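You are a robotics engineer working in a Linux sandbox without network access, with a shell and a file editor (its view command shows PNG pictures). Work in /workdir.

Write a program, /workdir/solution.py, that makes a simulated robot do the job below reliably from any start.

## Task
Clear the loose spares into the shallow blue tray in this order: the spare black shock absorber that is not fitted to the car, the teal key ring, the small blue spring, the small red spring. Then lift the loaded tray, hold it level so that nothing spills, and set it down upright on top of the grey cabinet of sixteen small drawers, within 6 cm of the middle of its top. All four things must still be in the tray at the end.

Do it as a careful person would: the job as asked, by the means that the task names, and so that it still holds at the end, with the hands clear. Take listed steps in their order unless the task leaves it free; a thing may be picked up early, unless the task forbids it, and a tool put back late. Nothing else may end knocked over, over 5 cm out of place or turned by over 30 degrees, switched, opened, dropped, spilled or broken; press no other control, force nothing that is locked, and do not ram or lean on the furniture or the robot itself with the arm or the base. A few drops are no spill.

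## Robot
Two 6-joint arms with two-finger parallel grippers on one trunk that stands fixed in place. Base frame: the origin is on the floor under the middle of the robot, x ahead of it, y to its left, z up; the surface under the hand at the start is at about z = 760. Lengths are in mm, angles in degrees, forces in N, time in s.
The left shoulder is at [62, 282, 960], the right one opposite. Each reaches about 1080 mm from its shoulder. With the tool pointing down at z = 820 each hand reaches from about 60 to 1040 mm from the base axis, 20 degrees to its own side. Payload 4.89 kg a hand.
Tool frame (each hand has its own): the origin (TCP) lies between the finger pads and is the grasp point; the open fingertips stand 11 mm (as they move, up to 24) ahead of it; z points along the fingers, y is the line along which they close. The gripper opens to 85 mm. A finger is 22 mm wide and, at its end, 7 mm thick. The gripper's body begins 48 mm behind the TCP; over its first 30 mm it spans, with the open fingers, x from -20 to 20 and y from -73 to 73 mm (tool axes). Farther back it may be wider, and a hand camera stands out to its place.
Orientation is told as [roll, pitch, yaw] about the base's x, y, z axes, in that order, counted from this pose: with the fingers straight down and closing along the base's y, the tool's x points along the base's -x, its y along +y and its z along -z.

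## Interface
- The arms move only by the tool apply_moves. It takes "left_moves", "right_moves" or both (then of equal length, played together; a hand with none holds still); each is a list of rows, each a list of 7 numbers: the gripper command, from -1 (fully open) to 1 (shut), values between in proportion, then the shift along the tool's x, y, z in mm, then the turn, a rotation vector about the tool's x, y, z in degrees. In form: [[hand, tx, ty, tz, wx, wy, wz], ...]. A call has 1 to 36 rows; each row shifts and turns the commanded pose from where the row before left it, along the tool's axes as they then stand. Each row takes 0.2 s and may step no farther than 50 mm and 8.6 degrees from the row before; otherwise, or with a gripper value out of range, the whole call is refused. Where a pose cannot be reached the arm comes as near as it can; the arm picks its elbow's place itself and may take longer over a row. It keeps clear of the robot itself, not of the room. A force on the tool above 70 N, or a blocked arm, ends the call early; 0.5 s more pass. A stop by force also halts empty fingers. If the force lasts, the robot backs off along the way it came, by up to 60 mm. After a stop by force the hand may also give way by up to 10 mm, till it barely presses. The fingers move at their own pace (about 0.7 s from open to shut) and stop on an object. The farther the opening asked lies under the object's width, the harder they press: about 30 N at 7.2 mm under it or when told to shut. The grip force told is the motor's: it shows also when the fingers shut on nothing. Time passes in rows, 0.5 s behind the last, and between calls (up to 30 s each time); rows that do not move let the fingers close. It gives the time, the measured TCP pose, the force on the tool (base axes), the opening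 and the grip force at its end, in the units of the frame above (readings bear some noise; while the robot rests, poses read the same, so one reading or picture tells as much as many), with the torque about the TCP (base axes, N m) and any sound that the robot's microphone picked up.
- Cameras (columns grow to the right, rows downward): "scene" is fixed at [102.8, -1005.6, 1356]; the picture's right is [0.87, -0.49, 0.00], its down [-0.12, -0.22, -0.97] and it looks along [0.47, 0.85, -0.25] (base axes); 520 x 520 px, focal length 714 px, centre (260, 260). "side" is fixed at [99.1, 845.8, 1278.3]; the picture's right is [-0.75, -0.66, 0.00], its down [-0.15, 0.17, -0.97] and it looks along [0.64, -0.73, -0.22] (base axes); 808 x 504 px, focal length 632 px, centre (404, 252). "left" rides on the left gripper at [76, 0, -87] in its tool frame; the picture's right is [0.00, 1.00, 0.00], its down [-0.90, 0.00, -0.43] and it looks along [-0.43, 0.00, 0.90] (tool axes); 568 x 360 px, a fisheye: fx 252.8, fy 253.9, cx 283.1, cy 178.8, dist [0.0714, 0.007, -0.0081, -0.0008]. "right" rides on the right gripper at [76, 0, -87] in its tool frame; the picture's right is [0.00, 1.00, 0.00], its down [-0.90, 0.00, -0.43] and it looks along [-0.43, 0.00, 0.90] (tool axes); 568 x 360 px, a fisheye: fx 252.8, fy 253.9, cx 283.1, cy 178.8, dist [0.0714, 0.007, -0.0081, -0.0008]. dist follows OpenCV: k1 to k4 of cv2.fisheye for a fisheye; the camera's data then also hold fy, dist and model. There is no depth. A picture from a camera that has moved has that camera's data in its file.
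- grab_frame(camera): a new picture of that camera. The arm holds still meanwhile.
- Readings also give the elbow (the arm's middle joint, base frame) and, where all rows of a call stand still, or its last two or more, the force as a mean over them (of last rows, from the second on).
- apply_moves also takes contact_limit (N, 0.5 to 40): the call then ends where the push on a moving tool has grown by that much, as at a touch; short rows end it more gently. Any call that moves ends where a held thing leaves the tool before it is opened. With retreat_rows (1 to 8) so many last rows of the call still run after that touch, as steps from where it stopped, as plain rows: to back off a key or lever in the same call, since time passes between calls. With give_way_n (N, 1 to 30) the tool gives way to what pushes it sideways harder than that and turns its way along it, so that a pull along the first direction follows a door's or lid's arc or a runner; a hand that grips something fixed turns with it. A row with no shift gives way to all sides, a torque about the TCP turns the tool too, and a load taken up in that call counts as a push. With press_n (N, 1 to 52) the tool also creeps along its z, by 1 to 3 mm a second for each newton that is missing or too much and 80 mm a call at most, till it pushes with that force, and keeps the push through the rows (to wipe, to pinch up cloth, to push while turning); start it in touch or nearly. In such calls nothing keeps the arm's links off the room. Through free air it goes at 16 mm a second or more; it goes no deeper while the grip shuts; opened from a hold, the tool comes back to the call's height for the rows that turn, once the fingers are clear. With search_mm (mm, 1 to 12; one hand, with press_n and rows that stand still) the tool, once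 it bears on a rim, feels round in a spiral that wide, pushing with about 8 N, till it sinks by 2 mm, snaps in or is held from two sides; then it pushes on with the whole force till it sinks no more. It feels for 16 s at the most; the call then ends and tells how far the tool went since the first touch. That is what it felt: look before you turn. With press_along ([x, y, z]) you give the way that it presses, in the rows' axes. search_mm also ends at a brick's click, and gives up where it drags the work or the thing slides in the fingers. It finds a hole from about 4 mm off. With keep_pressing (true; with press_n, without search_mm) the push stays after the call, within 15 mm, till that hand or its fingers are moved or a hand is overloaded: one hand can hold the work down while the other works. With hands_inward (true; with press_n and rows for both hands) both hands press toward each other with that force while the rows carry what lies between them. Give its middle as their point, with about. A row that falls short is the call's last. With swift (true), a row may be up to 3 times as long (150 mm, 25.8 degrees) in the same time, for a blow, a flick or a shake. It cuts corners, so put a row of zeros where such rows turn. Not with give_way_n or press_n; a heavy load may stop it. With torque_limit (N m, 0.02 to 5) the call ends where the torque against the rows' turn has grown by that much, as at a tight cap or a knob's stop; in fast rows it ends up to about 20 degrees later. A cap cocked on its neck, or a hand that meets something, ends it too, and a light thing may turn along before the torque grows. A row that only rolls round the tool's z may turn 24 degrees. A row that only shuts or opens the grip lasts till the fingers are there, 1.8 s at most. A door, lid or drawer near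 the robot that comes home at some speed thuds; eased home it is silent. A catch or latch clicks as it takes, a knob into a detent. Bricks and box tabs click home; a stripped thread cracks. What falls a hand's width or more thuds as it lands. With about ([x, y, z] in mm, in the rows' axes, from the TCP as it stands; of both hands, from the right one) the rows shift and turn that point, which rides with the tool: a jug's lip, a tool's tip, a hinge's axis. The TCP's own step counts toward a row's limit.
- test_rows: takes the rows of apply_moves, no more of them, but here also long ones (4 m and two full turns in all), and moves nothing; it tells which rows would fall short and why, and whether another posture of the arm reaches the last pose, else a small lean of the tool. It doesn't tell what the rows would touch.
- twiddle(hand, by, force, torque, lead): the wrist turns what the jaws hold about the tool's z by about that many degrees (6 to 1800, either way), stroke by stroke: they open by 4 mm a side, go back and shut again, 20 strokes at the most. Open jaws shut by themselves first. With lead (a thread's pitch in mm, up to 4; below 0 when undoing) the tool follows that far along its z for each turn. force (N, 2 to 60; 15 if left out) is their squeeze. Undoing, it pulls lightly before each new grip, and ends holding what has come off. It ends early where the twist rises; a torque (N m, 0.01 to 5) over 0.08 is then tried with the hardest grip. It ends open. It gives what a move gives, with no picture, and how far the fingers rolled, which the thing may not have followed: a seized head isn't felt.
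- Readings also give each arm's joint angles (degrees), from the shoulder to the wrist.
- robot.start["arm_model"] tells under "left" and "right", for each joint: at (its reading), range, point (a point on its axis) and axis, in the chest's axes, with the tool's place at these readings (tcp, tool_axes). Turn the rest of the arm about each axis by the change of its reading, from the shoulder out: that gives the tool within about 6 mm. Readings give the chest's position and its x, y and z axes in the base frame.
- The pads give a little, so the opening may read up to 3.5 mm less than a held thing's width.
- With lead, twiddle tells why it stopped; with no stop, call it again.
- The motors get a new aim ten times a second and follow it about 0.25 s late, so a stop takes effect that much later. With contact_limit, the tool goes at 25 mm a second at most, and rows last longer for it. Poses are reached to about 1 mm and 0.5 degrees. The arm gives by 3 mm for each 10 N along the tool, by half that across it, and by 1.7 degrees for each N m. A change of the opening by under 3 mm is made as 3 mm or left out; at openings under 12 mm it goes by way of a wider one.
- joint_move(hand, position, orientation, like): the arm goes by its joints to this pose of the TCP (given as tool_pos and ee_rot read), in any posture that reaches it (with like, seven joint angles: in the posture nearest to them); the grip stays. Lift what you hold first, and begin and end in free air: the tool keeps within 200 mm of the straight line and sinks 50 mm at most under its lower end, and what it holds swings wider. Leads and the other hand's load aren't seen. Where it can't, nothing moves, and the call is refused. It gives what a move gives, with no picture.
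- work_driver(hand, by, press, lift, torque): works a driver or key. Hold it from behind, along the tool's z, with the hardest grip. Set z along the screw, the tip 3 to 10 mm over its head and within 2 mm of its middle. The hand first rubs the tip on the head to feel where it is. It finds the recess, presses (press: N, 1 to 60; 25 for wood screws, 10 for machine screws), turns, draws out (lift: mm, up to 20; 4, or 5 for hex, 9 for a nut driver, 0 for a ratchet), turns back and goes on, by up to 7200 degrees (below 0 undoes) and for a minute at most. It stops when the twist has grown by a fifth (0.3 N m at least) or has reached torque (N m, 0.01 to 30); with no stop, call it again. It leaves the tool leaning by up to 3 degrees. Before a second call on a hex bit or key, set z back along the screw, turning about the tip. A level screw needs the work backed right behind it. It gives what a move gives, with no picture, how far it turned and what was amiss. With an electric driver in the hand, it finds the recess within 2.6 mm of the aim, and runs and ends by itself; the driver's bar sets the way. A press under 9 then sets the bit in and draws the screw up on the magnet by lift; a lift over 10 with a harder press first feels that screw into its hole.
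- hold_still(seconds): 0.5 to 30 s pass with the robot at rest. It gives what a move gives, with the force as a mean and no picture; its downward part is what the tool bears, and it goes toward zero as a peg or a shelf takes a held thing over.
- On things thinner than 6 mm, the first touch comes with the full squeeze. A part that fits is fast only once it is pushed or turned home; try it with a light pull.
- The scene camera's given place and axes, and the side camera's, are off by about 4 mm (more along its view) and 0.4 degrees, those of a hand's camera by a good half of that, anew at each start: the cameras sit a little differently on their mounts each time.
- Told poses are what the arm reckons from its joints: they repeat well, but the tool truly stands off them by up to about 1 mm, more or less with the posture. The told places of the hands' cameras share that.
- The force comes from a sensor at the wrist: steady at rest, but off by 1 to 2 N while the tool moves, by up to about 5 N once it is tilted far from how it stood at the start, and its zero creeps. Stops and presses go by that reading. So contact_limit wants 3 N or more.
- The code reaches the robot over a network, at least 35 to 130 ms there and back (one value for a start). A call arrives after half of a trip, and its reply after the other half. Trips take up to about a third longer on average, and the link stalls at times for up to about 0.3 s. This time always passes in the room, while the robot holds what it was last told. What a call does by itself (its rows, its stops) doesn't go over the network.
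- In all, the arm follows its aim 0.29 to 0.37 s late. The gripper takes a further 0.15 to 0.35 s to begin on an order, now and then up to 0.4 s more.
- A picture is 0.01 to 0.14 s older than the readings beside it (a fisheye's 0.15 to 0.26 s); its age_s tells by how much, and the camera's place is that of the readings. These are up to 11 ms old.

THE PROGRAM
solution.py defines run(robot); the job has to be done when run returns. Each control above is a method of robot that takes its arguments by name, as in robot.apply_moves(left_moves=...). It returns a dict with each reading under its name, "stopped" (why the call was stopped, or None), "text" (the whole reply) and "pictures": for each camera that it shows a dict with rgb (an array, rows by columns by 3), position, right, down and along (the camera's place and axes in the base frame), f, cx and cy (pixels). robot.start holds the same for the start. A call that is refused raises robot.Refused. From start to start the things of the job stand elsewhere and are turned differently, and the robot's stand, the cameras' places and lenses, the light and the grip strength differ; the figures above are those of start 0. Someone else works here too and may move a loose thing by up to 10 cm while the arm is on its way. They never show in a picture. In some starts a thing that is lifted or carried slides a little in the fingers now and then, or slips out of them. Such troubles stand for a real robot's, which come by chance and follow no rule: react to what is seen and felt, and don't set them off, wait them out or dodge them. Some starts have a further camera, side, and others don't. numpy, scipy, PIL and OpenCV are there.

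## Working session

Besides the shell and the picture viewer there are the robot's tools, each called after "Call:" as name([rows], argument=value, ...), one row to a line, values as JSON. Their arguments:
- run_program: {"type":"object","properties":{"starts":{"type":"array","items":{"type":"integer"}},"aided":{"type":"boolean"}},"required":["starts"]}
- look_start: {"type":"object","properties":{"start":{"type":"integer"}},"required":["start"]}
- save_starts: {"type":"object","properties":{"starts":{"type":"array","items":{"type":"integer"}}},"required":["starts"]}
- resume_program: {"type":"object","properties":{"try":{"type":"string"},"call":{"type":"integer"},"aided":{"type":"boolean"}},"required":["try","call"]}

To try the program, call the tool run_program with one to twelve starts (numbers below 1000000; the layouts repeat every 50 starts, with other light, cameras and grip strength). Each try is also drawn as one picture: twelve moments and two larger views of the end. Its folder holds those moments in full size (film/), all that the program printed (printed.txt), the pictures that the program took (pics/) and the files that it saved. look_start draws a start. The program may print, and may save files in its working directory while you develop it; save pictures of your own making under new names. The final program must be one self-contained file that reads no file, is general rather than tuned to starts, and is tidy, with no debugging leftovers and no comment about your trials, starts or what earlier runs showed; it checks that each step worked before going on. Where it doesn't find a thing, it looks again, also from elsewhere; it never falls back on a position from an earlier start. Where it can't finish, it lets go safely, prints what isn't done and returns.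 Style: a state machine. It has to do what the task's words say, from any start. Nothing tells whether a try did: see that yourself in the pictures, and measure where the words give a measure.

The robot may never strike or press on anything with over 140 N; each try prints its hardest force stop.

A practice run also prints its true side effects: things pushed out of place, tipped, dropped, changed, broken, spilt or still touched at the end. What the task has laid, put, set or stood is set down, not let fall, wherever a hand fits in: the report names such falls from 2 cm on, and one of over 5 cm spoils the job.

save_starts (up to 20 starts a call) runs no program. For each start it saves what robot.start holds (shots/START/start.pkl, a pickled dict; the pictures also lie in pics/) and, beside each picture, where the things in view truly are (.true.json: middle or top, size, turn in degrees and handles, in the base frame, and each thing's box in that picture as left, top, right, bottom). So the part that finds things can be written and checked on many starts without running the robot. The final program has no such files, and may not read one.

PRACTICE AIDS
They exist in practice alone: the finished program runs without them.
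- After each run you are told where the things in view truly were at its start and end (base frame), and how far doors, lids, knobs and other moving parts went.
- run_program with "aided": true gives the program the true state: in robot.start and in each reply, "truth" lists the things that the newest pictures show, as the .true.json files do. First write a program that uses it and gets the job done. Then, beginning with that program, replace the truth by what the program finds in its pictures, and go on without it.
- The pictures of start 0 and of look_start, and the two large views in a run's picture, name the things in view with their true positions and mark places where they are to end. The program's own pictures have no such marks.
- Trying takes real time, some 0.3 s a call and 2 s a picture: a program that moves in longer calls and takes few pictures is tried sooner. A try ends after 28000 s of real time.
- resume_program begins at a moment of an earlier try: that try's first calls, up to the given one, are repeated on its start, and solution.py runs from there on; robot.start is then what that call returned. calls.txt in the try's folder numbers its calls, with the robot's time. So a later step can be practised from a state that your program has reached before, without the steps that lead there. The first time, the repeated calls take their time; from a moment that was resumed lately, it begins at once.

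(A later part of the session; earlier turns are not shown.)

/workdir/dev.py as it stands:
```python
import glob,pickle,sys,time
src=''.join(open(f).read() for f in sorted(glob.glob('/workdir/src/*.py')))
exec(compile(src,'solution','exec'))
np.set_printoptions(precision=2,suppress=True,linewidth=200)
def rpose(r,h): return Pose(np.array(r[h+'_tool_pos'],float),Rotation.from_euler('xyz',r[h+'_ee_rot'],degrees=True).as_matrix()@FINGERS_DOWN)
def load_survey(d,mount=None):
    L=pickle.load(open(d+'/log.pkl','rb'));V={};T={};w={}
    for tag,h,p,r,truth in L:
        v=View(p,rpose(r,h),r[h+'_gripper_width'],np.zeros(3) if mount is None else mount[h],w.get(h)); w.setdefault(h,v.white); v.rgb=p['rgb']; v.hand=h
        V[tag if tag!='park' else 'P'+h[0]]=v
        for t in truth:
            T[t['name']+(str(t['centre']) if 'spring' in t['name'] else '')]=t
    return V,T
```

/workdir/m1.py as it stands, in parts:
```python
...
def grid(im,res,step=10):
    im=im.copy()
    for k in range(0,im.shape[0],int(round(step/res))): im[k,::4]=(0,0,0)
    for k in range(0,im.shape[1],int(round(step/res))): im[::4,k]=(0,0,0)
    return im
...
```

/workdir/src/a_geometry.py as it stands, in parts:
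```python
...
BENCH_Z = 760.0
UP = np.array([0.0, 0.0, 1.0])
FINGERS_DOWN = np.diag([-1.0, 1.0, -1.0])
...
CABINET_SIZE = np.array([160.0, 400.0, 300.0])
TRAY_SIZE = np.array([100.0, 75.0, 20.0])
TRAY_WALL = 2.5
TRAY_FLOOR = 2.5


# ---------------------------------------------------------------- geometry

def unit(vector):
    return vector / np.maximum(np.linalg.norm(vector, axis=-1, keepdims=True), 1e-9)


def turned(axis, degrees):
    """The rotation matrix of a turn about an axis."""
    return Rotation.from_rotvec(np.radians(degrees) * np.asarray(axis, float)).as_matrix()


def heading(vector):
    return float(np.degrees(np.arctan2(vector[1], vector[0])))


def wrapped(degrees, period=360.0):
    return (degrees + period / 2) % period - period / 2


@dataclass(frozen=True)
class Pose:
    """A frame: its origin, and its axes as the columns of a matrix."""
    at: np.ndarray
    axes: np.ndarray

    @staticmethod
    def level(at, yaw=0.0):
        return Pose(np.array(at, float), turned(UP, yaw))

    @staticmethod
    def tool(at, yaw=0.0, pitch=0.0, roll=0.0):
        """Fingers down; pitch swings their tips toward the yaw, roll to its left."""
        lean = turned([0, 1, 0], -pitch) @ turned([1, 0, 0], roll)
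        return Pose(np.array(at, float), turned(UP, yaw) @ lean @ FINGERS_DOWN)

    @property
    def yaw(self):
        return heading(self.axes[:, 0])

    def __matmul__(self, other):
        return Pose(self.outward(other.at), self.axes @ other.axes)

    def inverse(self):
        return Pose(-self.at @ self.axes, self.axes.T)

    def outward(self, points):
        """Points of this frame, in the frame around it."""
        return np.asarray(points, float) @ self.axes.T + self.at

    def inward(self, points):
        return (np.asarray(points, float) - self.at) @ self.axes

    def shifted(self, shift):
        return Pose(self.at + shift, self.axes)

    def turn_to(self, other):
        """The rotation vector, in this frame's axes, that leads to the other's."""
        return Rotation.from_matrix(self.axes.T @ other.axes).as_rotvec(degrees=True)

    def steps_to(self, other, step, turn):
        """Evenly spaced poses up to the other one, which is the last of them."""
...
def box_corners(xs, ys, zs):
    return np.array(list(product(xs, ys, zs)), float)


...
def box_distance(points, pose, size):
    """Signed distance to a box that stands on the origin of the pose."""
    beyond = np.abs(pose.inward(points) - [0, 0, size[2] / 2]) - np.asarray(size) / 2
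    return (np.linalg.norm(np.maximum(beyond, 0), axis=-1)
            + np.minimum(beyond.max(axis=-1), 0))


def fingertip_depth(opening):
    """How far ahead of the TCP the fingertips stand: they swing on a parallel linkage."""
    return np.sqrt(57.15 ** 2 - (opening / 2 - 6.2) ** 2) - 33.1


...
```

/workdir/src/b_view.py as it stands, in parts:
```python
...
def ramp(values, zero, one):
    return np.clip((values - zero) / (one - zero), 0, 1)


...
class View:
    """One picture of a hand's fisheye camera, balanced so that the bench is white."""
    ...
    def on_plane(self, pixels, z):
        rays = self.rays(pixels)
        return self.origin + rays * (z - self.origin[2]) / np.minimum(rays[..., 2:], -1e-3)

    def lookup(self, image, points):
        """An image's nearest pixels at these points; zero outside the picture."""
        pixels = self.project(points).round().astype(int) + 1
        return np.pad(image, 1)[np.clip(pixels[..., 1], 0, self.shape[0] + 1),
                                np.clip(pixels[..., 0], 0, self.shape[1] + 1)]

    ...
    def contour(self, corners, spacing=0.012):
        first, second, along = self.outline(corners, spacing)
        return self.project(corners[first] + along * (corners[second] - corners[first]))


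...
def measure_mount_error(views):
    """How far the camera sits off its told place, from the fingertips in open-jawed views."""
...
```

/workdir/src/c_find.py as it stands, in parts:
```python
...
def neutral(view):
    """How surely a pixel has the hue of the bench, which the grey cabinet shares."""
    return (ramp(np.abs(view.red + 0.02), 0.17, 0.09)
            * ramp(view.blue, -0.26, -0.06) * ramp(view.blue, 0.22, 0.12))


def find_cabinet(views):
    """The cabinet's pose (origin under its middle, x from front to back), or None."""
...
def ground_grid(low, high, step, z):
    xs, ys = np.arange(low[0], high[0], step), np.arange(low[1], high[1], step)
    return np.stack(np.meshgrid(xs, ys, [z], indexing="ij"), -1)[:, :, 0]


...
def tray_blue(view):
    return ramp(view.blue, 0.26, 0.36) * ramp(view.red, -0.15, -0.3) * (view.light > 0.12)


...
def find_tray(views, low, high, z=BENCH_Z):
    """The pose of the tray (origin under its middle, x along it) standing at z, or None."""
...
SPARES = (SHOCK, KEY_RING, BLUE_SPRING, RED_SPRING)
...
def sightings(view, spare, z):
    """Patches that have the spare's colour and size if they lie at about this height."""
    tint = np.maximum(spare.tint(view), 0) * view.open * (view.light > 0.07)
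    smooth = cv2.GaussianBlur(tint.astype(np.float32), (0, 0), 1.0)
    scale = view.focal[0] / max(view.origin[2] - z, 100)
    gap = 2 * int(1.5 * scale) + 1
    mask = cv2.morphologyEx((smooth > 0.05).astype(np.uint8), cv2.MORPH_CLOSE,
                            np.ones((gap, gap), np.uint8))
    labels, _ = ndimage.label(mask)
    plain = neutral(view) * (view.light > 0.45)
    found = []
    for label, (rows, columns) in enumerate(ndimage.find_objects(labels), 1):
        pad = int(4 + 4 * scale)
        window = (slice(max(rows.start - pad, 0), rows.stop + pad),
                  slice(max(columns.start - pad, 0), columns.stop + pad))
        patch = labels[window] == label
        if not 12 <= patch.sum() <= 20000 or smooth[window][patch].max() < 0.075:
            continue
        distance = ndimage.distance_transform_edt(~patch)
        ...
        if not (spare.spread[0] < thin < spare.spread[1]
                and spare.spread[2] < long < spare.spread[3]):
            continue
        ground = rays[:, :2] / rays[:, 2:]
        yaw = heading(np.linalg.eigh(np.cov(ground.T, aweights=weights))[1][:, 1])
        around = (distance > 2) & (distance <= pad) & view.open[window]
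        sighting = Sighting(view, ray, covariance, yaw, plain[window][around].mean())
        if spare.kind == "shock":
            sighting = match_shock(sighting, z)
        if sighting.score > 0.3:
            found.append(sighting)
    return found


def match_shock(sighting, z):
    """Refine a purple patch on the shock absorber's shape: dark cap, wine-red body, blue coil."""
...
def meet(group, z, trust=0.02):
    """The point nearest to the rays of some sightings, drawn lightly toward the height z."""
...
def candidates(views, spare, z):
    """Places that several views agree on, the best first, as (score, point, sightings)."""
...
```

```bash
cd /workdir; cat > src/d_room.py <<'E'


# ---------------------------------------------------------------- what stands in the way

class Clutter:
    """Everything on the bench, as the cells through which no camera has seen bare ground."""
    LOW, HIGH, CELL = np.array([260.0, -560.0, BENCH_Z + 4]), np.array([1180.0, 560.0, 985.0]), 5.0

    def __init__(self, cabinet):
        self.cabinet = cabinet
        axes = [np.arange(low, high, self.CELL) for low, high in zip(self.LOW, self.HIGH)]
        self.cells = np.stack(np.meshgrid(*axes, indexing="ij"), -1).reshape(-1, 3)
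        self.cells = self.cells[box_distance(self.cells, cabinet, CABINET_SIZE) > 12]

    def bare_ground(self, view):
        """Pixels on plain bench, floor or wall, and pixels on the cabinet."""
        log_light = np.log(view.light)
        slope = np.hypot(cv2.Sobel(log_light, cv2.CV_32F, 1, 0, scale=1 / 8),
                         cv2.Sobel(log_light, cv2.CV_32F, 0, 1, scale=1 / 8))
        smooth = slope < 0.035
        bench = smooth & (neutral(view) > 0.6) & (view.light > 0.5)
        pixels = np.indices(view.shape)[::-1].transpose(1, 2, 0)
        far = self.cabinet.inward(view.on_plane(pixels, BENCH_Z))[..., 0] > CABINET_SIZE[0] / 2
        floor = smooth & far & (view.blue < -0.1) & (view.red < 0.25) & (view.light > 0.25)
        plain = cv2.morphologyEx((bench | floor).astype(np.uint8), cv2.MORPH_OPEN, np.ones((9, 9)))
        cabinet = np.zeros(view.shape, np.uint8)
        outline = view.contour(self.cabinet.outward(CABINET_SHAPE)).round().astype(np.int32)
        cabinet = cv2.fillPoly(cabinet, [outline], 1) > 0
        return (cv2.dilate(plain, np.ones((3, 3))) > 0) & view.open & ~cabinet, cabinet

    def carve(self, view):
        ground, _ = self.bare_ground(view)
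        self.cells = self.cells[~view.lookup(ground, self.cells)]
E
cat > t3.py <<'E'
from dev import *
def hmap(cells,cab,s=3):
    C=Clutter
    idx=((cells[:,:2]-C.LOW[:2])/C.CELL).round().astype(int)
    H=np.zeros((184,224));np.maximum.at(H,(idx[:,0],idx[:,1]),cells[:,2]-760)
    im=cv2.applyColorMap(np.clip(np.sqrt(H/225)*255,0,255).astype(np.uint8),cv2.COLORMAP_TURBO);im[H==0]=255
    return cv2.resize(im[::-1,::-1],None,fx=s,fy=s,interpolation=cv2.INTER_NEAREST)
if __name__=='__main__':
  out=[];ms=[]
  for d in ['runs/004_start10','runs/004_start13']:
    V,T=load_survey(d)
    m={h:measure_mount_error([v for v in V.values() if v.hand==h]) for h in('left','right')}
    V,T=load_survey(d,m)
    cab=find_cabinet([V['L0'],V['L1']])
    t=time.time();C=Clutter(cab)
    for k,v in V.items(): C.carve(v)
    print(time.time()-t,len(C.cells))
    out.append(hmap(C.cells,cab))
    for k in ('L3','L4' if ms else 'R2'):
        g,cb=C.bare_ground(V[k]);im=V[k].rgb[...,::-1].copy();im[g,1]//=2;ms.append(im)
  cv2.imwrite('v/a.png',np.hstack(out));cv2.imwrite('v/b.png',np.vstack([np.hstack(ms[:2]),np.hstack(ms[2:])]))
E
python3 t3.py
```

```text
1.2106106281280518 524400
1.2691452503204346 596039
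```

View /workdir/v/a.png

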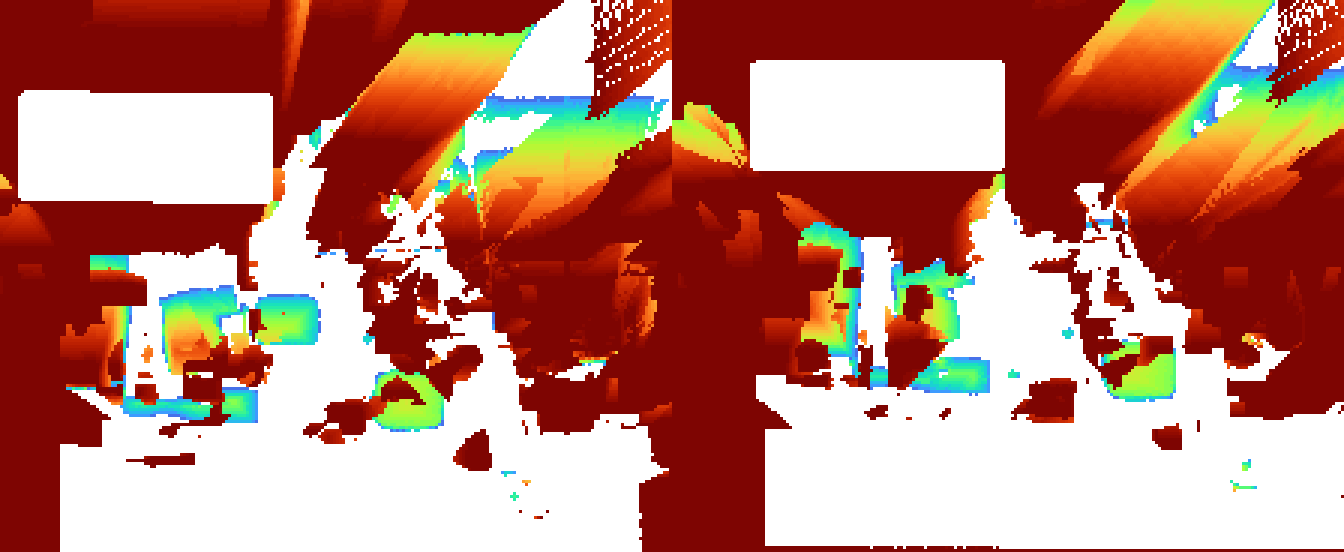

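View /workdir/v/b.png

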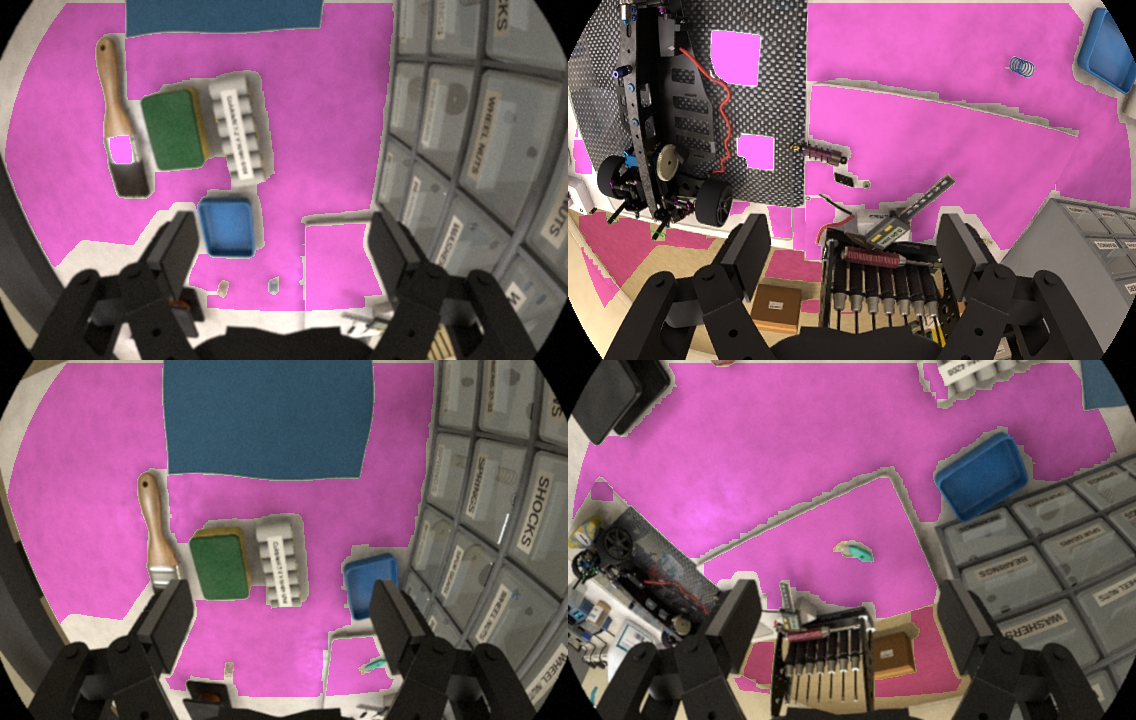

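```bash
cd /workdir; cat > src/d_room.py <<'E'


# ---------------------------------------------------------------- what stands in the way

class Clutter:
    """What stands on the bench: the cells through which no camera has seen open ground."""
    LOW, HIGH, CELL = np.array([260.0, -560.0, BENCH_Z + 4]), np.array([1180.0, 560.0, 965.0]), 5.0

    def __init__(self, cabinet):
        self.cabinet = cabinet
        axes = [np.arange(low, high, self.CELL) for low, high in zip(self.LOW, self.HIGH)]
        self.grid = np.stack(np.meshgrid(*axes, indexing="ij"), -1).astype(np.float32)
        self.filled = box_distance(self.grid, cabinet, CABINET_SIZE) > 12

    def open_ground(self, view):
        """Pixels on plain bench, flat blue things or the room beyond; pixels on the cabinet."""
        def wide(mask):
            return cv2.morphologyEx(mask.astype(np.uint8), cv2.MORPH_OPEN, np.ones((9, 9)))

        log_light = np.log(view.light)
        smooth = np.hypot(cv2.Sobel(log_light, cv2.CV_32F, 1, 0, scale=1 / 8),
                          cv2.Sobel(log_light, cv2.CV_32F, 0, 1, scale=1 / 8)) < 0.035
        bench = wide(smooth & (neutral(view) > 0.6) & (view.light > 0.5))
        blue = wide((view.blue > 0.2) & (view.red < -0.25))
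        pixels = np.indices(view.shape)[::-1].transpose(1, 2, 0)
        far = self.cabinet.inward(view.on_plane(pixels, BENCH_Z))[..., 0] > CABINET_SIZE[0] / 2
        room = wide(far & (view.blue < -0.08) & (view.light > 0.25))
        outline = view.contour(self.cabinet.outward(CABINET_SHAPE)).round().astype(np.int32)
        cabinet = cv2.fillPoly(np.zeros(view.shape, np.uint8), [outline], 1) > 0
        ground = cv2.dilate(bench | blue | room, np.ones((3, 3))) > 0
        return (ground & view.open & ~cabinet,
                (wide(view.light > 0.25) > 0) & view.open & cabinet)

    def carve(self, view):
        ground, cabinet = self.open_ground(view)
        cells = self.grid[self.filled]
        kind = view.lookup(ground + 2 * cabinet, cells)
        eye = self.cabinet.inward(view.origin)
        local = self.cabinet.inward(cells[kind == 2])
        before = np.any((np.abs(local) > CABINET_SIZE / 2) & (local * eye > 0)
                        & (np.abs(eye) > CABINET_SIZE / 2) & [True, True, False], axis=1)
        keep = kind == 0
        keep[kind == 2] = ~before
        self.filled[self.filled] = keep

    def standing(self):
        """The filled cells that rise from the bench; what floats higher up is only unseen."""
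        solid = self.filled.copy()
        for level in range(10, solid.shape[2]):
            solid[:, :, level] &= solid[:, :, level - 3:level].any(axis=2)
        return solid
E
cat > t3.py <<'E'
from dev import *
def hmap(C,s=3):
    cells=C.grid[C.standing()]
    idx=((cells[:,:2]-C.LOW[:2])/C.CELL).round().astype(int)
    H=np.zeros((184,224));np.maximum.at(H,(idx[:,0],idx[:,1]),cells[:,2]-760)
    im=cv2.applyColorMap(np.clip(np.sqrt(H/205)*255,0,255).astype(np.uint8),cv2.COLORMAP_TURBO);im[H==0]=255
    return cv2.resize(im[::-1,::-1],None,fx=s,fy=s,interpolation=cv2.INTER_NEAREST)
if __name__=='__main__':
  out=[];ms=[]
  for d in ['runs/004_start10','runs/004_start13']:
    V,T=load_survey(d)
    m={h:measure_mount_error([v for v in V.values() if v.hand==h]) for h in('left','right')}
    V,T=load_survey(d,m)
    cab=find_cabinet([V['L0'],V['L1']])
    t=time.time();C=Clutter(cab)
    for k,v in V.items(): C.carve(v)
    print(time.time()-t,C.filled.sum())
    out.append(hmap(C))
  cv2.imwrite('v/a.png',np.hstack(out))
E
python3 t3.py
```

```text
1.181913137435913 339809
1.1926417350769043 405665
```

View /workdir/v/a.png

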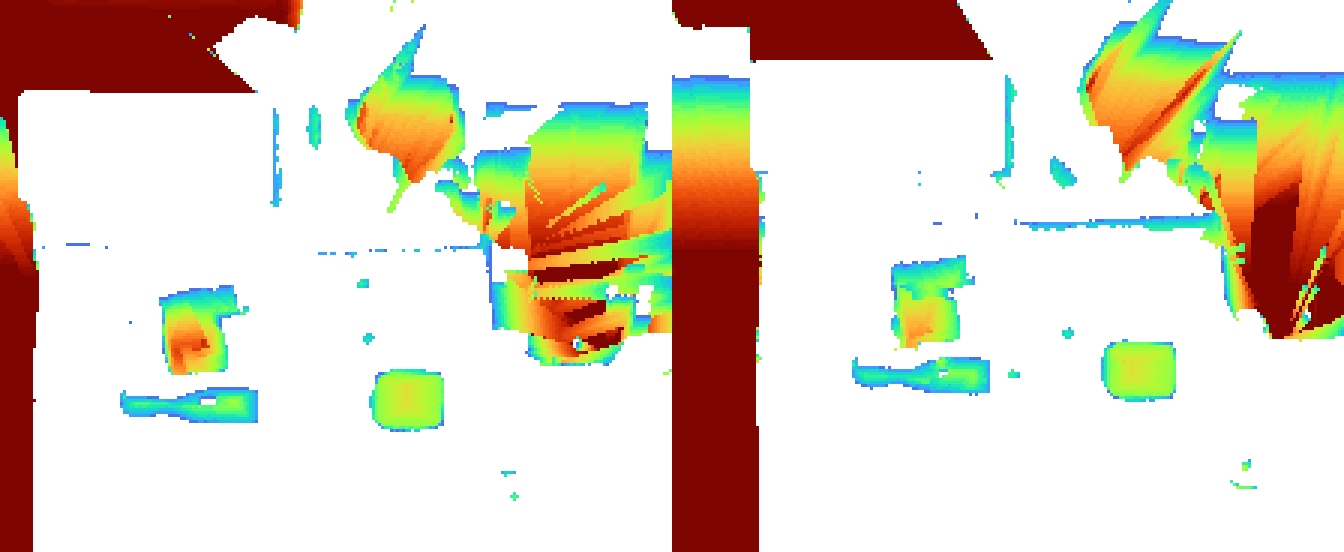

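```bash
cd /workdir; python3 - <<'E'
import glob,re,numpy as np
A=[];B=[]
for f in glob.glob('runs/004_*/printed.txt'):
    E={'l':[],'r':[]}
    for l in open(f):
        if l[0] in 'lr':
            v=[np.array(eval(x)) for x in re.findall(r'\[[^\]]*\]',l)]
            E[l[0]].append(v[2]-v[0])
    for e in E.values(): A+=e[:-1];B+=e[1:]
A=np.array(A);B=np.array(B);print(B.std(0),[np.corrcoef(A[:,i],B[:,i])[0,1] for i in range(3)])
E
```

```text
[0.53583034 0.57386756 0.51532555] [np.float64(-0.25494354822692156), np.float64(-0.13949608601338906), np.float64(-0.416172470917767)]
```

```bash
cd /workdir; python3 - <<'E'
s=open('src/d_room.py').read()
s=s[:s.index("    def standing(self)")]
s+='''    def erase(self, pose, size):
        """Forget what lies in a box: the things of the job are tracked by themselves."""
        self.filled[self.filled] = box_distance(self.grid[self.filled], pose, size) > 0
        self._distances = None

    def distance(self, points):
        """Distance to the columns that rise from the bench; cells that float are only unseen."""
        if self._distances is None:
            solid = self.filled.copy()
            for level in range(10, solid.shape[2]):
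                solid[:, :, level] &= solid[:, :, level - 3:level].any(axis=2)
            solid = np.logical_or.accumulate(solid[:, :, ::-1], axis=2)[:, :, ::-1]
            self._distances = ndimage.distance_transform_edt(~solid, sampling=self.CELL)
        index = np.moveaxis((points - self.LOW) / self.CELL, -1, 0)
        return (ndimage.map_coordinates(self._distances, index, order=1, mode="nearest")
                + np.maximum(points[..., 2] - self.HIGH[2], 0))


class Room:
    """What the arms have to keep clear of, and where the things of the job were last seen."""
    UNSEEN_CORNER = Pose.level([1000.0, -720.0, 1200.0]), np.array([560.0, 600.0, 600.0])

    def __init__(self):
        self.cabinet = self.clutter = self.tray = None
        self.spares = {}

    def risk(self, centres, radii, margins, ignore=()):
        """For each row of spheres: 0 if clear by their margins, 1 at a touch, inf at furniture."""
        furniture = np.minimum(box_distance(centres, *self.UNSEEN_CORNER), 100)
        if self.cabinet is not None:
            furniture = np.minimum(furniture,
                                   box_distance(centres, self.cabinet, CABINET_SIZE + [16, 0, 0]))
        gaps = np.where(margins > 10, centres[..., 2] - BENCH_Z, 100.0)
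        if self.clutter is not None:
            gaps = np.minimum(gaps, self.clutter.distance(centres))
        if self.tray is not None and "tray" not in ignore:
            gaps = np.minimum(gaps, box_distance(centres, self.tray, TRAY_SIZE))
        for spare, place in self.spares.items():
            if spare not in ignore:
                gaps = np.minimum(gaps, box_distance(centres, place.pose, place.size))
        risk = np.maximum(1 - (np.minimum(gaps, furniture - margins / 2) - radii) / margins, 0)
        hits = (furniture - radii < margins / 2 - 3).any(axis=-1)
        return np.where(hits, np.inf, risk.max(axis=-1) + 0.03 * risk.sum(axis=-1))
'''
s=s.replace("CABINET_SIZE) > 12\n","CABINET_SIZE) > 12\n        self._distances = None\n")
s=s.replace("        self.filled[self.filled] = keep\n","        self.filled[self.filled] = keep\n        self._distances = None\n")
open('src/d_room.py','w').write(s)

s=open('src/c_find.py').read()
s=s.replace('''    plain = neutral(view) * (view.light > 0.45)
''','''    plain = np.maximum(neutral(view) * (view.light > 0.45), tray_blue(view))
''')
s=s.replace('''            sighting = match_shock(sighting, z)
''','''            sighting = match_shock(sighting, z)
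        elif spare.kind == "spring" and view.light[window][patch].mean() < 0.36:
            continue
''')
s+='''

@dataclass
class Place:
    """Where a spare is: a level pose under its middle, and its extent along that pose's axes."""
    pose: Pose
    size: np.ndarray

    @property
    def middle(self):
        return self.pose.at + UP * self.size[2] / 2

    @property
    def upright(self):
        return self.size[2] > self.size[0]


def spring_axis(group):
    """The axis, upright or level, that best explains the spread of a spring's patches."""
    def misfit(axis):
        along = np.outer(axis, axis)
        model = 48.0 * along + 21.0 * (np.eye(3) - along)
        total = 0.0
        for sighting in group:
            across = np.eye(3) - np.outer(sighting.ray, sighting.ray)
            error = across @ model @ across - sighting.covariance
            total += np.sum((error - np.trace(error) / 2 * across) ** 2)
        return total

    return min([UP] + [turned(UP, yaw)[:, 0] for yaw in range(0, 180, 6)], key=misfit)


def ring_side(group, middle, yaw):
    """The fob's yaw, turned so that its x axis points to the brass ring."""
    def brass(direction):
        patch = Pose.level(middle, direction).outward(ground_grid((20, -14), (38, 14), 1.0, -2))
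        return sum(s.view.lookup((s.view.blue < -0.2) & s.view.open, patch).sum() for s in group)

    return max((yaw, yaw + 180), key=brass)


def place_of(spare, group, z):
    """A spare's place from sightings of it; z is a guess at the height of its middle."""
    middle = meet(group, z, trust=0.002)
    size = np.array([spare.length, spare.width, spare.height], float)
    if spare.kind == "spring":
        axis = spring_axis(group)
        yaw = heading(axis)
        size = size[::-1] if axis[2] else size
    else:
        steep = np.array([s.ray[2] ** 4 for s in group])
        yaw = np.degrees(np.angle(steep @ np.exp(2j * np.radians([s.yaw for s in group])))) / 2
        yaw = ring_side(group, middle, yaw) if spare.kind == "fob" else yaw
    ground = middle[2] - size[2] / 2
    if ground < BENCH_Z + 4:
        ground = BENCH_Z
        middle = meet(group, ground + size[2] / 2, trust=10)
    return Place(Pose.level([*middle[:2], ground], yaw), size)
'''
open('src/c_find.py','w').write(s)
E
cat > src/e_arm.py <<'E'


# ---------------------------------------------------------------- the arms

def hand_spheres(opening):
    """The gripper, its camera and the wrist's last link as (x, y, z, radius, margin)."""
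    tip, half = fingertip_depth(opening), opening / 2
    spheres = [(0, 0, -72, 26, 15), (-44, 0, -97, 24, 15), (84, 0, -97, 23, 15)]
    spheres += [(0, 0, z, 41, 15) for z in range(-125, -270, -35)]
    for side in (1, -1):
        spheres += [(x, side * (half + 3.5), tip - 4, 4, 5) for x in (-7.5, 0, 7.5)]
        spheres += [(x, side * (half + 7), tip - back, 7, 6)
                    for x in (-4, 4) for back in (13, 24, 35)]
        spheres += [(x, side * (half + 14), tip - 48, 13, 9) for x in (-7, 7)]
        spheres += [(0, side * (0.6 * half + 30), tip - 68, 19, 12),
                    (0, side * (0.25 * half + 44), -78, 21, 15)]
    return np.array(spheres, float)


def load_spheres(pose, size):
    """A carried box, given by its pose in the tool frame, as spheres."""
    radius = min(size) / 2
    spans = [np.linspace(radius - s / 2, s / 2 - radius, int(s / 20) + 1) for s in size[:2]]
    centres = pose.outward(box_corners(*spans, (size[2] / 2,)))
    return np.column_stack([centres, np.tile([radius, 10], (len(centres), 1))])


class Arm:
    """One arm: its readings, its camera, a model of its links, and plain moves."""
    UPPER_ARM, FOREARM, SIDE_STEP, WRIST_STEP, TOOL_LENGTH = 425.0, 392.0, 134.0, 100.0, 242.0
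    LONGEST_REACH, WRIST_RANGE = 806.0, 165.0

    def __init__(self, robot, name):
        self.robot, self.name, self.side = robot, name, 1 if name == "left" else -1
        self.shoulder = np.add(robot.start["chest position"],
                               robot.start["arm_model"][name]["point"][0])
        self.rest = Pose.tool([380.0, 380.0 * self.side, 1200.0])
        self.asked_opening = FULL_OPENING
        self.mount_error, self.white = np.zeros(3), None
        self.load = np.zeros((0, 5))
        self._read(robot.start)
        self.aim = self.pose

    def _read(self, reply):
        turn = Rotation.from_euler("xyz", reply[f"{self.name}_ee_rot"], degrees=True)
        self.pose = Pose(np.array(reply[f"{self.name}_tool_pos"], float),
                         turn.as_matrix() @ FINGERS_DOWN)
        self.opening = float(np.clip(reply[f"{self.name}_gripper_width"], 0, FULL_OPENING))
        self.force = np.array(reply[f"{self.name}_wrist_force"], float)

    def spheres(self, poses, opening, load=None):
        """Spheres round the arm at each pose, and how hard each pose is to take (inf: not)."""
        at, axes = np.array([p.at for p in poses]), np.array([p.axes for p in poses])
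        along = axes[:, :, 2]
        wrist = at - self.TOOL_LENGTH * along
        out = wrist - self.shoulder
        bearing = np.arctan2(out[:, 1], out[:, 0]) + self.side * np.arcsin(
            np.minimum(self.SIDE_STEP / np.hypot(out[:, 0], out[:, 1]), 1))
        ahead = np.column_stack([np.cos(bearing), np.sin(bearing), np.zeros(len(at))])
        left = np.cross(UP, ahead)
        link = unit(np.cross(along, left))
        knee = wrist - self.WRIST_STEP * link
        forearm_end = knee + self.side * self.SIDE_STEP * left
        span = forearm_end - self.shoulder
        reach = np.linalg.norm(span, axis=1, keepdims=True)
        part = (self.UPPER_ARM ** 2 - self.FOREARM ** 2 + reach ** 2) / (2 * reach)
        rise = np.sqrt(np.maximum(self.UPPER_ARM ** 2 - part ** 2, 0))
        elbow = self.shoulder + unit(span) * part + np.cross(unit(span), left) * rise
        links = [knee + t * link for t in (-20, 15, 55)]
        links += [knee + self.side * t * left for t in (45, 90, 125, 150)]
        links += [forearm_end + t * (elbow - forearm_end) for t in np.arange(0.12, 1, 0.14)]
        hand = np.vstack([hand_spheres(opening), self.load if load is None else load])
        centres = np.concatenate([at[:, None] + hand[:, :3] @ axes.transpose(0, 2, 1),
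                                  np.stack(links, axis=1)], axis=1)
        radii = np.append(hand[:, 3], np.full(len(links), 46.0))
        margins = np.append(hand[:, 4], np.full(len(links), 25.0))
        twist = np.degrees(np.arccos(np.clip(-(axes[:, :, 0] * link).sum(axis=1), -1, 1)))
        reach = reach[:, 0]
        strain = 0.3 * (twist / 180) ** 2 + ramp(reach, 770, self.LONGEST_REACH) ** 2
        possible = (reach < self.LONGEST_REACH) & (reach > 230) & (twist < self.WRIST_RANGE)
        return (centres, radii, margins), np.where(possible, strain, np.inf)

    def follow(self, poses, **options):
        """Move through poses, one row each. Returns why the move stopped early, or None."""
        command = float(1 - 2 * self.asked_opening / FULL_OPENING)
        for first in range(0, len(poses), 36):
            rows = []
            for pose in poses[first:first + 36]:
                rows.append([command, *self.aim.inward(pose.at).tolist(),
                             *self.aim.turn_to(pose).tolist()])
                self.aim = pose
            reply = self.robot.apply_moves(**{f"{self.name}_moves": rows}, **options)
            self._read(reply)
            miss = np.linalg.norm(self.pose.at - self.aim.at)
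            if reply["stopped"] or miss > 8:
                self.aim = self.pose
                return reply["stopped"] or "fell short"
        return None

    def shift(self, vector, step=12.0, **options):
        return self.follow(self.aim.steps_to(self.aim.shifted(vector), step, 5.0), **options)

    def grip(self, opening):
        """Open or shut the jaws and wait for them; returns the opening that they came to."""
        self.asked_opening = opening
        self.follow([self.aim])
        return self.opening

    def look(self):
        picture = self.robot.grab_frame(camera=self.name)["pictures"][self.name]
        view = View(picture, self.pose, self.opening, self.mount_error, self.white)
        self.white = view.white if self.white is None else self.white
        return view


# ---------------------------------------------------------------- planning

def pose_costs(room, arm, poses, opening, load=None, ignore=()):
    spheres, strain = arm.spheres(poses, opening, load)
    return strain + 4 * room.risk(*spheres, ignore) ** 2


def eased_path(start, goal, whole_turns, step, turn):
    """Poses from start to goal that set off and arrive gently.

    The turn about the vertical is kept apart from the lean, so a level load stays level.
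    """
    yaw = wrapped(goal.yaw - start.yaw) + 360 * whole_turns
    lean = start.turn_to(Pose(goal.at, turned(UP, -yaw) @ goal.axes))
    rows = max(np.linalg.norm(goal.at - start.at) / step, (abs(yaw) + np.linalg.norm(lean)) / turn)
    if rows < 0.01:
        return []
    count = int(rows) + 3
    speeds = np.minimum(np.minimum(np.arange(1, count + 1), np.arange(count, 0, -1)) / 2, 1)
    parts = (np.cumsum(speeds) / speeds.sum())[:, None]
    axes = (Rotation.from_rotvec(parts * yaw * UP, degrees=True).as_matrix() @ start.axes
            @ Rotation.from_rotvec(parts * lean, degrees=True).as_matrix())
    return [Pose(start.at + part * (goal.at - start.at), a) for part, a in zip(parts, axes)]


def plan_route(room, arm, goal, step=45.0, turn=8.0, ignore=()):
    """The best way for the tool to the goal (straight, or up, over and down), or None."""
    start = arm.aim
    routes = [[]]
    for lift, pull in product((0, 30, 60, 110, 180, 260), (0, 120, 240)):
        height = max(start.at[2], goal.at[2]) + lift
        over = [np.array([*pose.at[:2], height]) for pose in (start, goal)]
        if pull:
            over = [over[0] - [pull, 0, 0], over[1] - [pull, 0, 0]]
        routes.append([Pose(over[0], start.axes), Pose(over[1], goal.axes)])
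    best_cost, best = np.inf, None
    other_way = -np.sign(wrapped(goal.yaw - start.yaw))
    for corners, whole_turns in product(routes, (0, other_way)):
        stops = [start, *corners, goal]
        turning = len(corners) // 2
        path = [pose for index, (a, b) in enumerate(zip(stops, stops[1:]))
                for pose in eased_path(a, b, whole_turns * (index == turning), step, turn)]
        if not path:
            return []
        spheres, strain = arm.spheres(path, max(arm.opening, arm.asked_opening))
        if np.isinf(strain[2:]).any():
            continue
        centres, radii, margins = spheres
        between = (centres[1:] + centres[:-1]) / 2
        risk = room.risk(np.concatenate([centres[2:], between[1:]]), radii + 8, margins + 2, ignore)
        cost = 10 * (np.minimum(risk, 10) ** 2).sum() + len(path)
        if cost < best_cost and np.isfinite(room.risk(centres[2:], radii, margins, ignore)).all():
            best_cost, best = cost, path
    return best


def viewing_pose(room, arm, point, seen_at, yaws):
    """A clear tool pose that has the point at seen_at in the tool frame, with its cost."""
    poses, costs = [], []
    for (rank, yaw), pitch, roll in product(enumerate(yaws), range(0, 45, 8), (0, -15, 15)):
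        axes = Pose.tool(point, yaw, pitch, roll).axes
        poses.append(Pose(point - axes @ seen_at, axes))
        costs.append(0.15 * rank + (pitch / 25) ** 2 + (roll / 20) ** 2)
    costs = costs + pose_costs(room, arm, poses, FULL_OPENING)
    return costs.min(), poses[costs.argmin()]


@dataclass
class Grasp:
    arm: Arm
    pose: Pose
    opening: float
    width: float
    cost: float = 0.0


def jaws_at(point, ground, yaw, pitch, roll, width):
    """The tool pose whose jaws, shut to width, hold the point with their lowest corner at ground."""
    axes = Pose.tool(point, yaw, pitch, roll).axes
    tip = np.array([np.clip(pitch / 5, -4, 4), 0, fingertip_depth(width)])
    corners = box_corners((-11, 11), (-width / 2 - 7, width / 2 + 7), (tip[2],))
    height = ground - ((corners - tip) @ axes[2]).min()
    on_axis = point + axes[:, 2] * (height - point[2]) / axes[2, 2]
    return Pose(on_axis - axes @ tip, axes)


def ranked(room, grasps, ignore):
    """The grasps that can be reached, also from above, the cheapest first."""
    for arm, opening in {(grasp.arm, grasp.opening) for grasp in grasps}:
        group = [g for g in grasps if g.arm is arm and g.opening == opening]
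        costs = pose_costs(room, arm, [g.pose for g in group], opening, ignore=ignore)
        above = arm.spheres([g.pose.shifted(HOVER * UP) for g in group], opening)[1]
        for grasp, cost in zip(group, costs + above):
            grasp.cost += cost
    return sorted((g for g in grasps if np.isfinite(g.cost)), key=lambda g: g.cost)


def spare_grasps(room, arms, spare, place):
    """Ways to take a spare from above, across its length."""
    skews = (range(-90, 90, 15) if place.upright
             else range(-30, 31, 10) if spare.kind != "shock" else (-8, 0, 8))
    above_ground = 9.0 if place.upright else 1.0 if spare.kind == "fob" else 2.0
    grasps = []
    for skew, flip, pitch, roll in product(skews, (0, 180), range(-30, 31, 6),
                                           (0, -4, 4, -8, 8)):
        slant = 0 if place.upright else abs(skew)
        pose = jaws_at(place.middle, place.pose.at[2] + above_ground,
                       place.pose.yaw + skew + flip, pitch, roll, spare.width)
        opening = spare.width + 16 + slant * spare.length / 150
        cost = (pitch / 22) ** 2 + (roll / 5) ** 2 + (slant / 20) ** 2
        grasps += [Grasp(arm, pose, opening, spare.width, cost) for arm in arms]
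    return ranked(room, grasps, (spare,))


def tray_grasps(room, arms, tray, pitches, pinches=False, contents=()):
    """Ways to take the tray across its width or, with pinches, by one of its walls."""
    holds = [([x, 0], 0, TRAY_SIZE[1], FULL_OPENING, 2.5, (x / 25) ** 2)
             for x in range(-24, 25, 12)]
    if pinches:
        ends = (TRAY_SIZE - TRAY_WALL) / 2
        for side, along in product((1, -1), (-20, 0, 20)):
            cost = 0.5 + (along / 25) ** 2
            holds += [([along, side * ends[1]], 0, TRAY_WALL, 17.0, 6.0, cost),
                      ([side * ends[0], along / 2], 90, TRAY_WALL, 17.0, 6.0, cost + 0.3)]
    grasps = []
    for (spot, yaw, width, opening, lift, cost), flip, pitch in product(holds, (0, 180), pitches):
        pose = jaws_at(tray.outward([*spot, 11]), tray.at[2] + lift, tray.yaw + yaw + flip,
                       pitch, 0, width)
        grasps += [Grasp(arm, pose, opening, width, cost + (pitch / 40) ** 2) for arm in arms]
    return ranked(room, grasps, ("tray",))


def cabinet_spot(room, arm, tray_in_hand):
    """The tool pose that stands the held tray near the middle of the cabinet, with its cost."""
    poses, costs = [], []
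    for x, y, yaw in product((0, -8, -16), (-15, 0, 15), range(0, 360, 10)):
        tray = room.cabinet @ Pose.level([x, y, CABINET_SIZE[2]], yaw)
        poses.append(tray @ tray_in_hand.inverse())
        costs.append((x / 25) ** 2 + (y / 30) ** 2)
    costs = costs + pose_costs(room, arm, [p.shifted(OVER_CABINET * UP) for p in poses],
                               FULL_OPENING, load=np.zeros((0, 5)), ignore=("tray",))
    return costs.min(), poses[costs.argmin()]


def final_grasp(room, arms, tray):
    """The best grasp of the tray from which the same arm can stand it on the cabinet."""
    best = None
    grasps = tray_grasps(room, arms, tray, (-28, -22, -16, 0, 16, 22, 28))
    for grasp in grasps:
        if best is not None and grasp.cost >= best.cost:
            break
        grasp.cost += cabinet_spot(room, grasp.arm, grasp.pose.inverse() @ tray)[0]
        if np.isfinite(grasp.cost) and (best is None or grasp.cost < best.cost):
            best = grasp
    return best


def footprint(spare, size):
    """Points on the ground that a spare covers, in its own frame."""
    points = ground_grid(-size / 2, size / 2 + 0.1, 2.0, 0).reshape(-1, 3)
    x, y = np.abs(points[:, 0]), np.abs(points[:, 1])
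    if spare.kind == "shock":
        return points[(x < 25) | (y < 4)]
    if spare.kind == "fob":
        ring = ground_grid((12, -11), (36, 12), 2.0, 0).reshape(-1, 3)
        return np.vstack([points[x / 22 + y / 16 < 1.1], ring])
    return points[np.hypot(x, y) < size[0] / 2 + 1]


def tray_spot(room, arm, tray, contents, spare, size, in_hand):
    """The tool pose that lays the held spare on a free part of the tray's floor, or None.

    Where walls or earlier spares leave the fingers no room, the pose is a little higher.
    """
    grid = ground_grid((-100, -100), (100, 100), 1.0, 0)
    beyond = np.maximum(np.abs(grid[..., 0]) - TRAY_SIZE[0] / 2,
                        np.abs(grid[..., 1]) - TRAY_SIZE[1] / 2) + TRAY_WALL
    heights = np.where(beyond > -1, TRAY_SIZE[2] - TRAY_FLOOR, 0.0)
    for other, place in contents.items():
        index = (place.pose.outward(footprint(other, place.size))[:, :2] + 100).round().astype(int)
        np.maximum.at(heights, tuple(np.clip(index, 0, 199).T), place.size[2])
    heights = ndimage.maximum_filter(heights, 3)
    room_left = ndimage.distance_transform_edt(heights == 0)

    opening = spare.width + RELEASE_GAP
    tip = fingertip_depth(opening)
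    fingers = np.array([[x, side * (opening / 2 + y), tip - back] for side in (1, -1)
                        for x, (y, back) in product((-11, -4, 4, 11), ((0, 0), (7, 0), (7, 10)))]
                       + [[x, side * (opening / 2 + 13.5), tip - 5]
                          for side, x in product((1, -1), (-8, 0, 8))])
    fingers, body = in_hand.inward(fingers), footprint(spare, size)
    yaws = range(0, 360, 15) if spare.kind == "spring" else (80, 90, 100, 260, 270, 280)
    spots = ground_grid((-38, -26), (39, 27), 2.0, 0).reshape(-1, 1, 3)
    poses, costs = [], []
    for yaw in yaws:
        def under(field, points):
            index = (spots + points @ turned(UP, yaw).T + 100).round().astype(int)
            return field[index[..., 0], index[..., 1]]

        raised = np.maximum(under(heights, fingers) + 0.5 - fingers[:, 2], 0).max(axis=1)
        rests_on = under(heights, body).max(axis=1)
        cost = (np.maximum(raised, rests_on) / 6 + 3 * (rests_on > 0)
                + 50 * (under(beyond, body).max(axis=1) > -1)
                + 2 * ramp(under(room_left, body).min(axis=1), 6, 0) ** 2
                + 0.3 * ramp(under(room_left, fingers).min(axis=1), 3, 0)
                - (spare.kind != "spring") * np.abs(spots[:, 0, 0]) / 20)
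        for index in np.argsort(cost)[:4]:
            lift = TRAY_FLOOR + max(raised[index], rests_on[index])
            poses.append(tray @ Pose.level(spots[index, 0] + lift * UP, yaw) @ in_hand.inverse())
            costs.append(cost[index])
    ignore = ("tray", *SPARES)
    costs = costs + pose_costs(room, arm, poses, opening, np.zeros((0, 5)), ignore)
    costs += arm.spheres([pose.shifted(HOVER * UP) for pose in poses], opening)[1]
    return poses[costs.argmin()] if costs.min() < 40 else None
E
python3 - <<'E'
s=open('/workdir/src/a_geometry.py').read()
s=s.replace("TRAY_FLOOR = 2.5\n","TRAY_FLOOR = 2.5\nHOVER = 50.0\nOVER_CABINET = 22.0\nRELEASE_GAP = 5.0\n")
open('/workdir/src/a_geometry.py','w').write(s)
E
cat > t4.py <<'E'
from dev import *
import types
for d in sorted(glob.glob('runs/004_*')):
    s=int(d.split('start')[1]); st=pickle.load(open(f'shots/{s}/start.pkl','rb'))
    rb=types.SimpleNamespace(start=st); arms=[Arm(rb,'left'),Arm(rb,'right')]
    V,T=load_survey(d)
    m={h:measure_mount_error([v for v in V.values() if v.hand==h]) for h in('left','right')}
    V,T=load_survey(d,m)
    room=Room();room.cabinet=find_cabinet([V['L0'],V['L1']]);room.clutter=Clutter(room.cabinet)
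    for v in V.values(): room.clutter.carve(v)
    vs=[v for k,v in V.items() if k not in('Pl','Pr','L0','L1')]
    room.tray=find_tray(vs,(250,-550),(1100,550))
    for sp in SPARES:
        p=room.spares[sp]=place_of(sp,candidates(vs,sp,775)[0][2],775)
        room.clutter.erase(p.pose.shifted(-20*UP),p.size+[26 if sp.kind=='fob' else 12,12,50])
    def desc(g):
        if g is None: return None
        R=turned(UP,-g.pose.yaw)@g.pose.axes
        return '%s c%.1f yaw %d pitch %d roll %d w%d'%(g.arm.name[0],g.cost,wrapped(g.pose.yaw+180),-np.degrees(np.arcsin(R[2,0])),np.degrees(np.arcsin(R[1,2])),g.width)
    t=time.time()
    print(d,'final',desc(final_grasp(room,arms,room.tray)),'| shift',desc(tray_grasps(room,arms,room.tray,(-20,0,20),True)[0]),round(time.time()-t,1))
    t=time.time();o=[]
    for sp in SPARES:
        p=room.spares[sp]
        g=spare_grasps(room,arms,sp,p)
        o.append('%s z%d %s: %s'%(sp.name[:4],p.pose.at[2],'up' if p.upright else '',desc(g[0] if g else None)))
    print('    ',' | '.join(o),round(time.time()-t,1))
E
python3 t4.py
```

```text
runs/004_start1 final l c15.5 yaw -73 pitch 22 roll 0 w75 | shift l c0.6 yaw -73 pitch 0 roll 0 w2 0.3
     shoc z776 : r c43.8 yaw -92 pitch 24 roll -7 w18 | key  z773 : r c4.2 yaw -70 pitch 6 roll 0 w17 | blue z760 up: r c0.0 yaw 0 pitch 0 roll 0 w14 | red  z760 up: l c0.0 yaw -90 pitch 0 roll 0 w14 0.4
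runs/004_start10 final l c0.6 yaw 90 pitch 22 roll 0 w75 | shift r c0.1 yaw 90 pitch 0 roll 0 w75 0.7
     shoc z773 : r c27.6 yaw -108 pitch 24 roll -7 w18 | key  z774 : r c4.1 yaw 0 pitch 29 roll -3 w17 | blue z760 up: l c0.0 yaw -30 pitch 0 roll 0 w14 | red  z760 up: l c0.0 yaw -30 pitch 0 roll 0 w14 0.4
runs/004_start11 final l c0.5 yaw -129 pitch 22 roll 0 w75 | shift r c0.3 yaw 50 pitch -19 roll 0 w75 0.3
     shoc z775 : r c26.9 yaw 73 pitch -24 roll 8 w18 | key  z773 : r c0.0 yaw 13 pitch 0 roll 0 w17 | blue z760 up: l c0.0 yaw -30 pitch 0 roll 0 w14 | red  z760 up: r c0.0 yaw 30 pitch 0 roll 0 w14 0.4
runs/004_start13 final None | shift l c0.8 yaw -74 pitch 19 roll 0 w2 0.2
     shoc z774 : r c48.1 yaw 82 pitch -24 roll 4 w18 | key  z773 : r c0.1 yaw 25 pitch 5 roll 0 w17 | blue z760 up: l c0.0 yaw -30 pitch 0 roll 0 w14 | red  z760 up: r c0.0 yaw 14 pitch 0 roll 0 w14 0.4
runs/004_start16 final l c0.9 yaw 0 pitch 28 roll 0 w75 | shift r c0.0 yaw 0 pitch 0 roll 0 w75 1.1
     shoc z777 : r c49.2 yaw 82 pitch -23 roll 8 w18 | key  z774 : r c4.0 yaw 48 pitch 5 roll 7 w17 | blue z760 up: r c0.1 yaw 45 pitch 6 roll 0 w14 | red  z760 up: r c1.8 yaw -90 pitch 18 roll 0 w14 0.4
runs/004_start19 final l c5.9 yaw -5 pitch 16 roll 0 w75 | shift l c0.9 yaw 84 pitch 0 roll 0 w2 0.3
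     shoc z775 : r c17.7 yaw 71 pitch -24 roll 4 w18 | key  z771 : l c0.3 yaw -32 pitch 0 roll 0 w17 | blue z760 up: r c0.0 yaw 45 pitch 0 roll 0 w14 | red  z760 up: l c0.0 yaw -45 pitch 0 roll 0 w14 0.4
runs/004_start3 final l c0.3 yaw -30 pitch 22 roll 0 w75 | shift l c0.0 yaw -30 pitch 0 roll 0 w75 0.4
     shoc z774 : r c25.9 yaw 73 pitch -24 roll 8 w18 | key  z773 : r c38.8 yaw 74 pitch 24 roll 8 w17 | blue z760 up: r c0.0 yaw 14 pitch 0 roll 0 w14 | red  z760 up: l c0.3 yaw -45 pitch 12 roll 0 w14 0.4
runs/004_start8 final l c0.4 yaw 22 pitch 21 roll 0 w75 | shift r c0.0 yaw 22 pitch 0 roll 0 w75 0.5
     shoc z774 : r c39.1 yaw 89 pitch -29 roll 8 w18 | key  z773 : r c1.0 yaw 37 pitch 18 roll 0 w17 | blue z760 up: l c0.0 yaw -30 pitch 0 roll 0 w14 | red  z760 up: r c0.0 yaw 0 pitch 0 roll 0 w14 0.4
```

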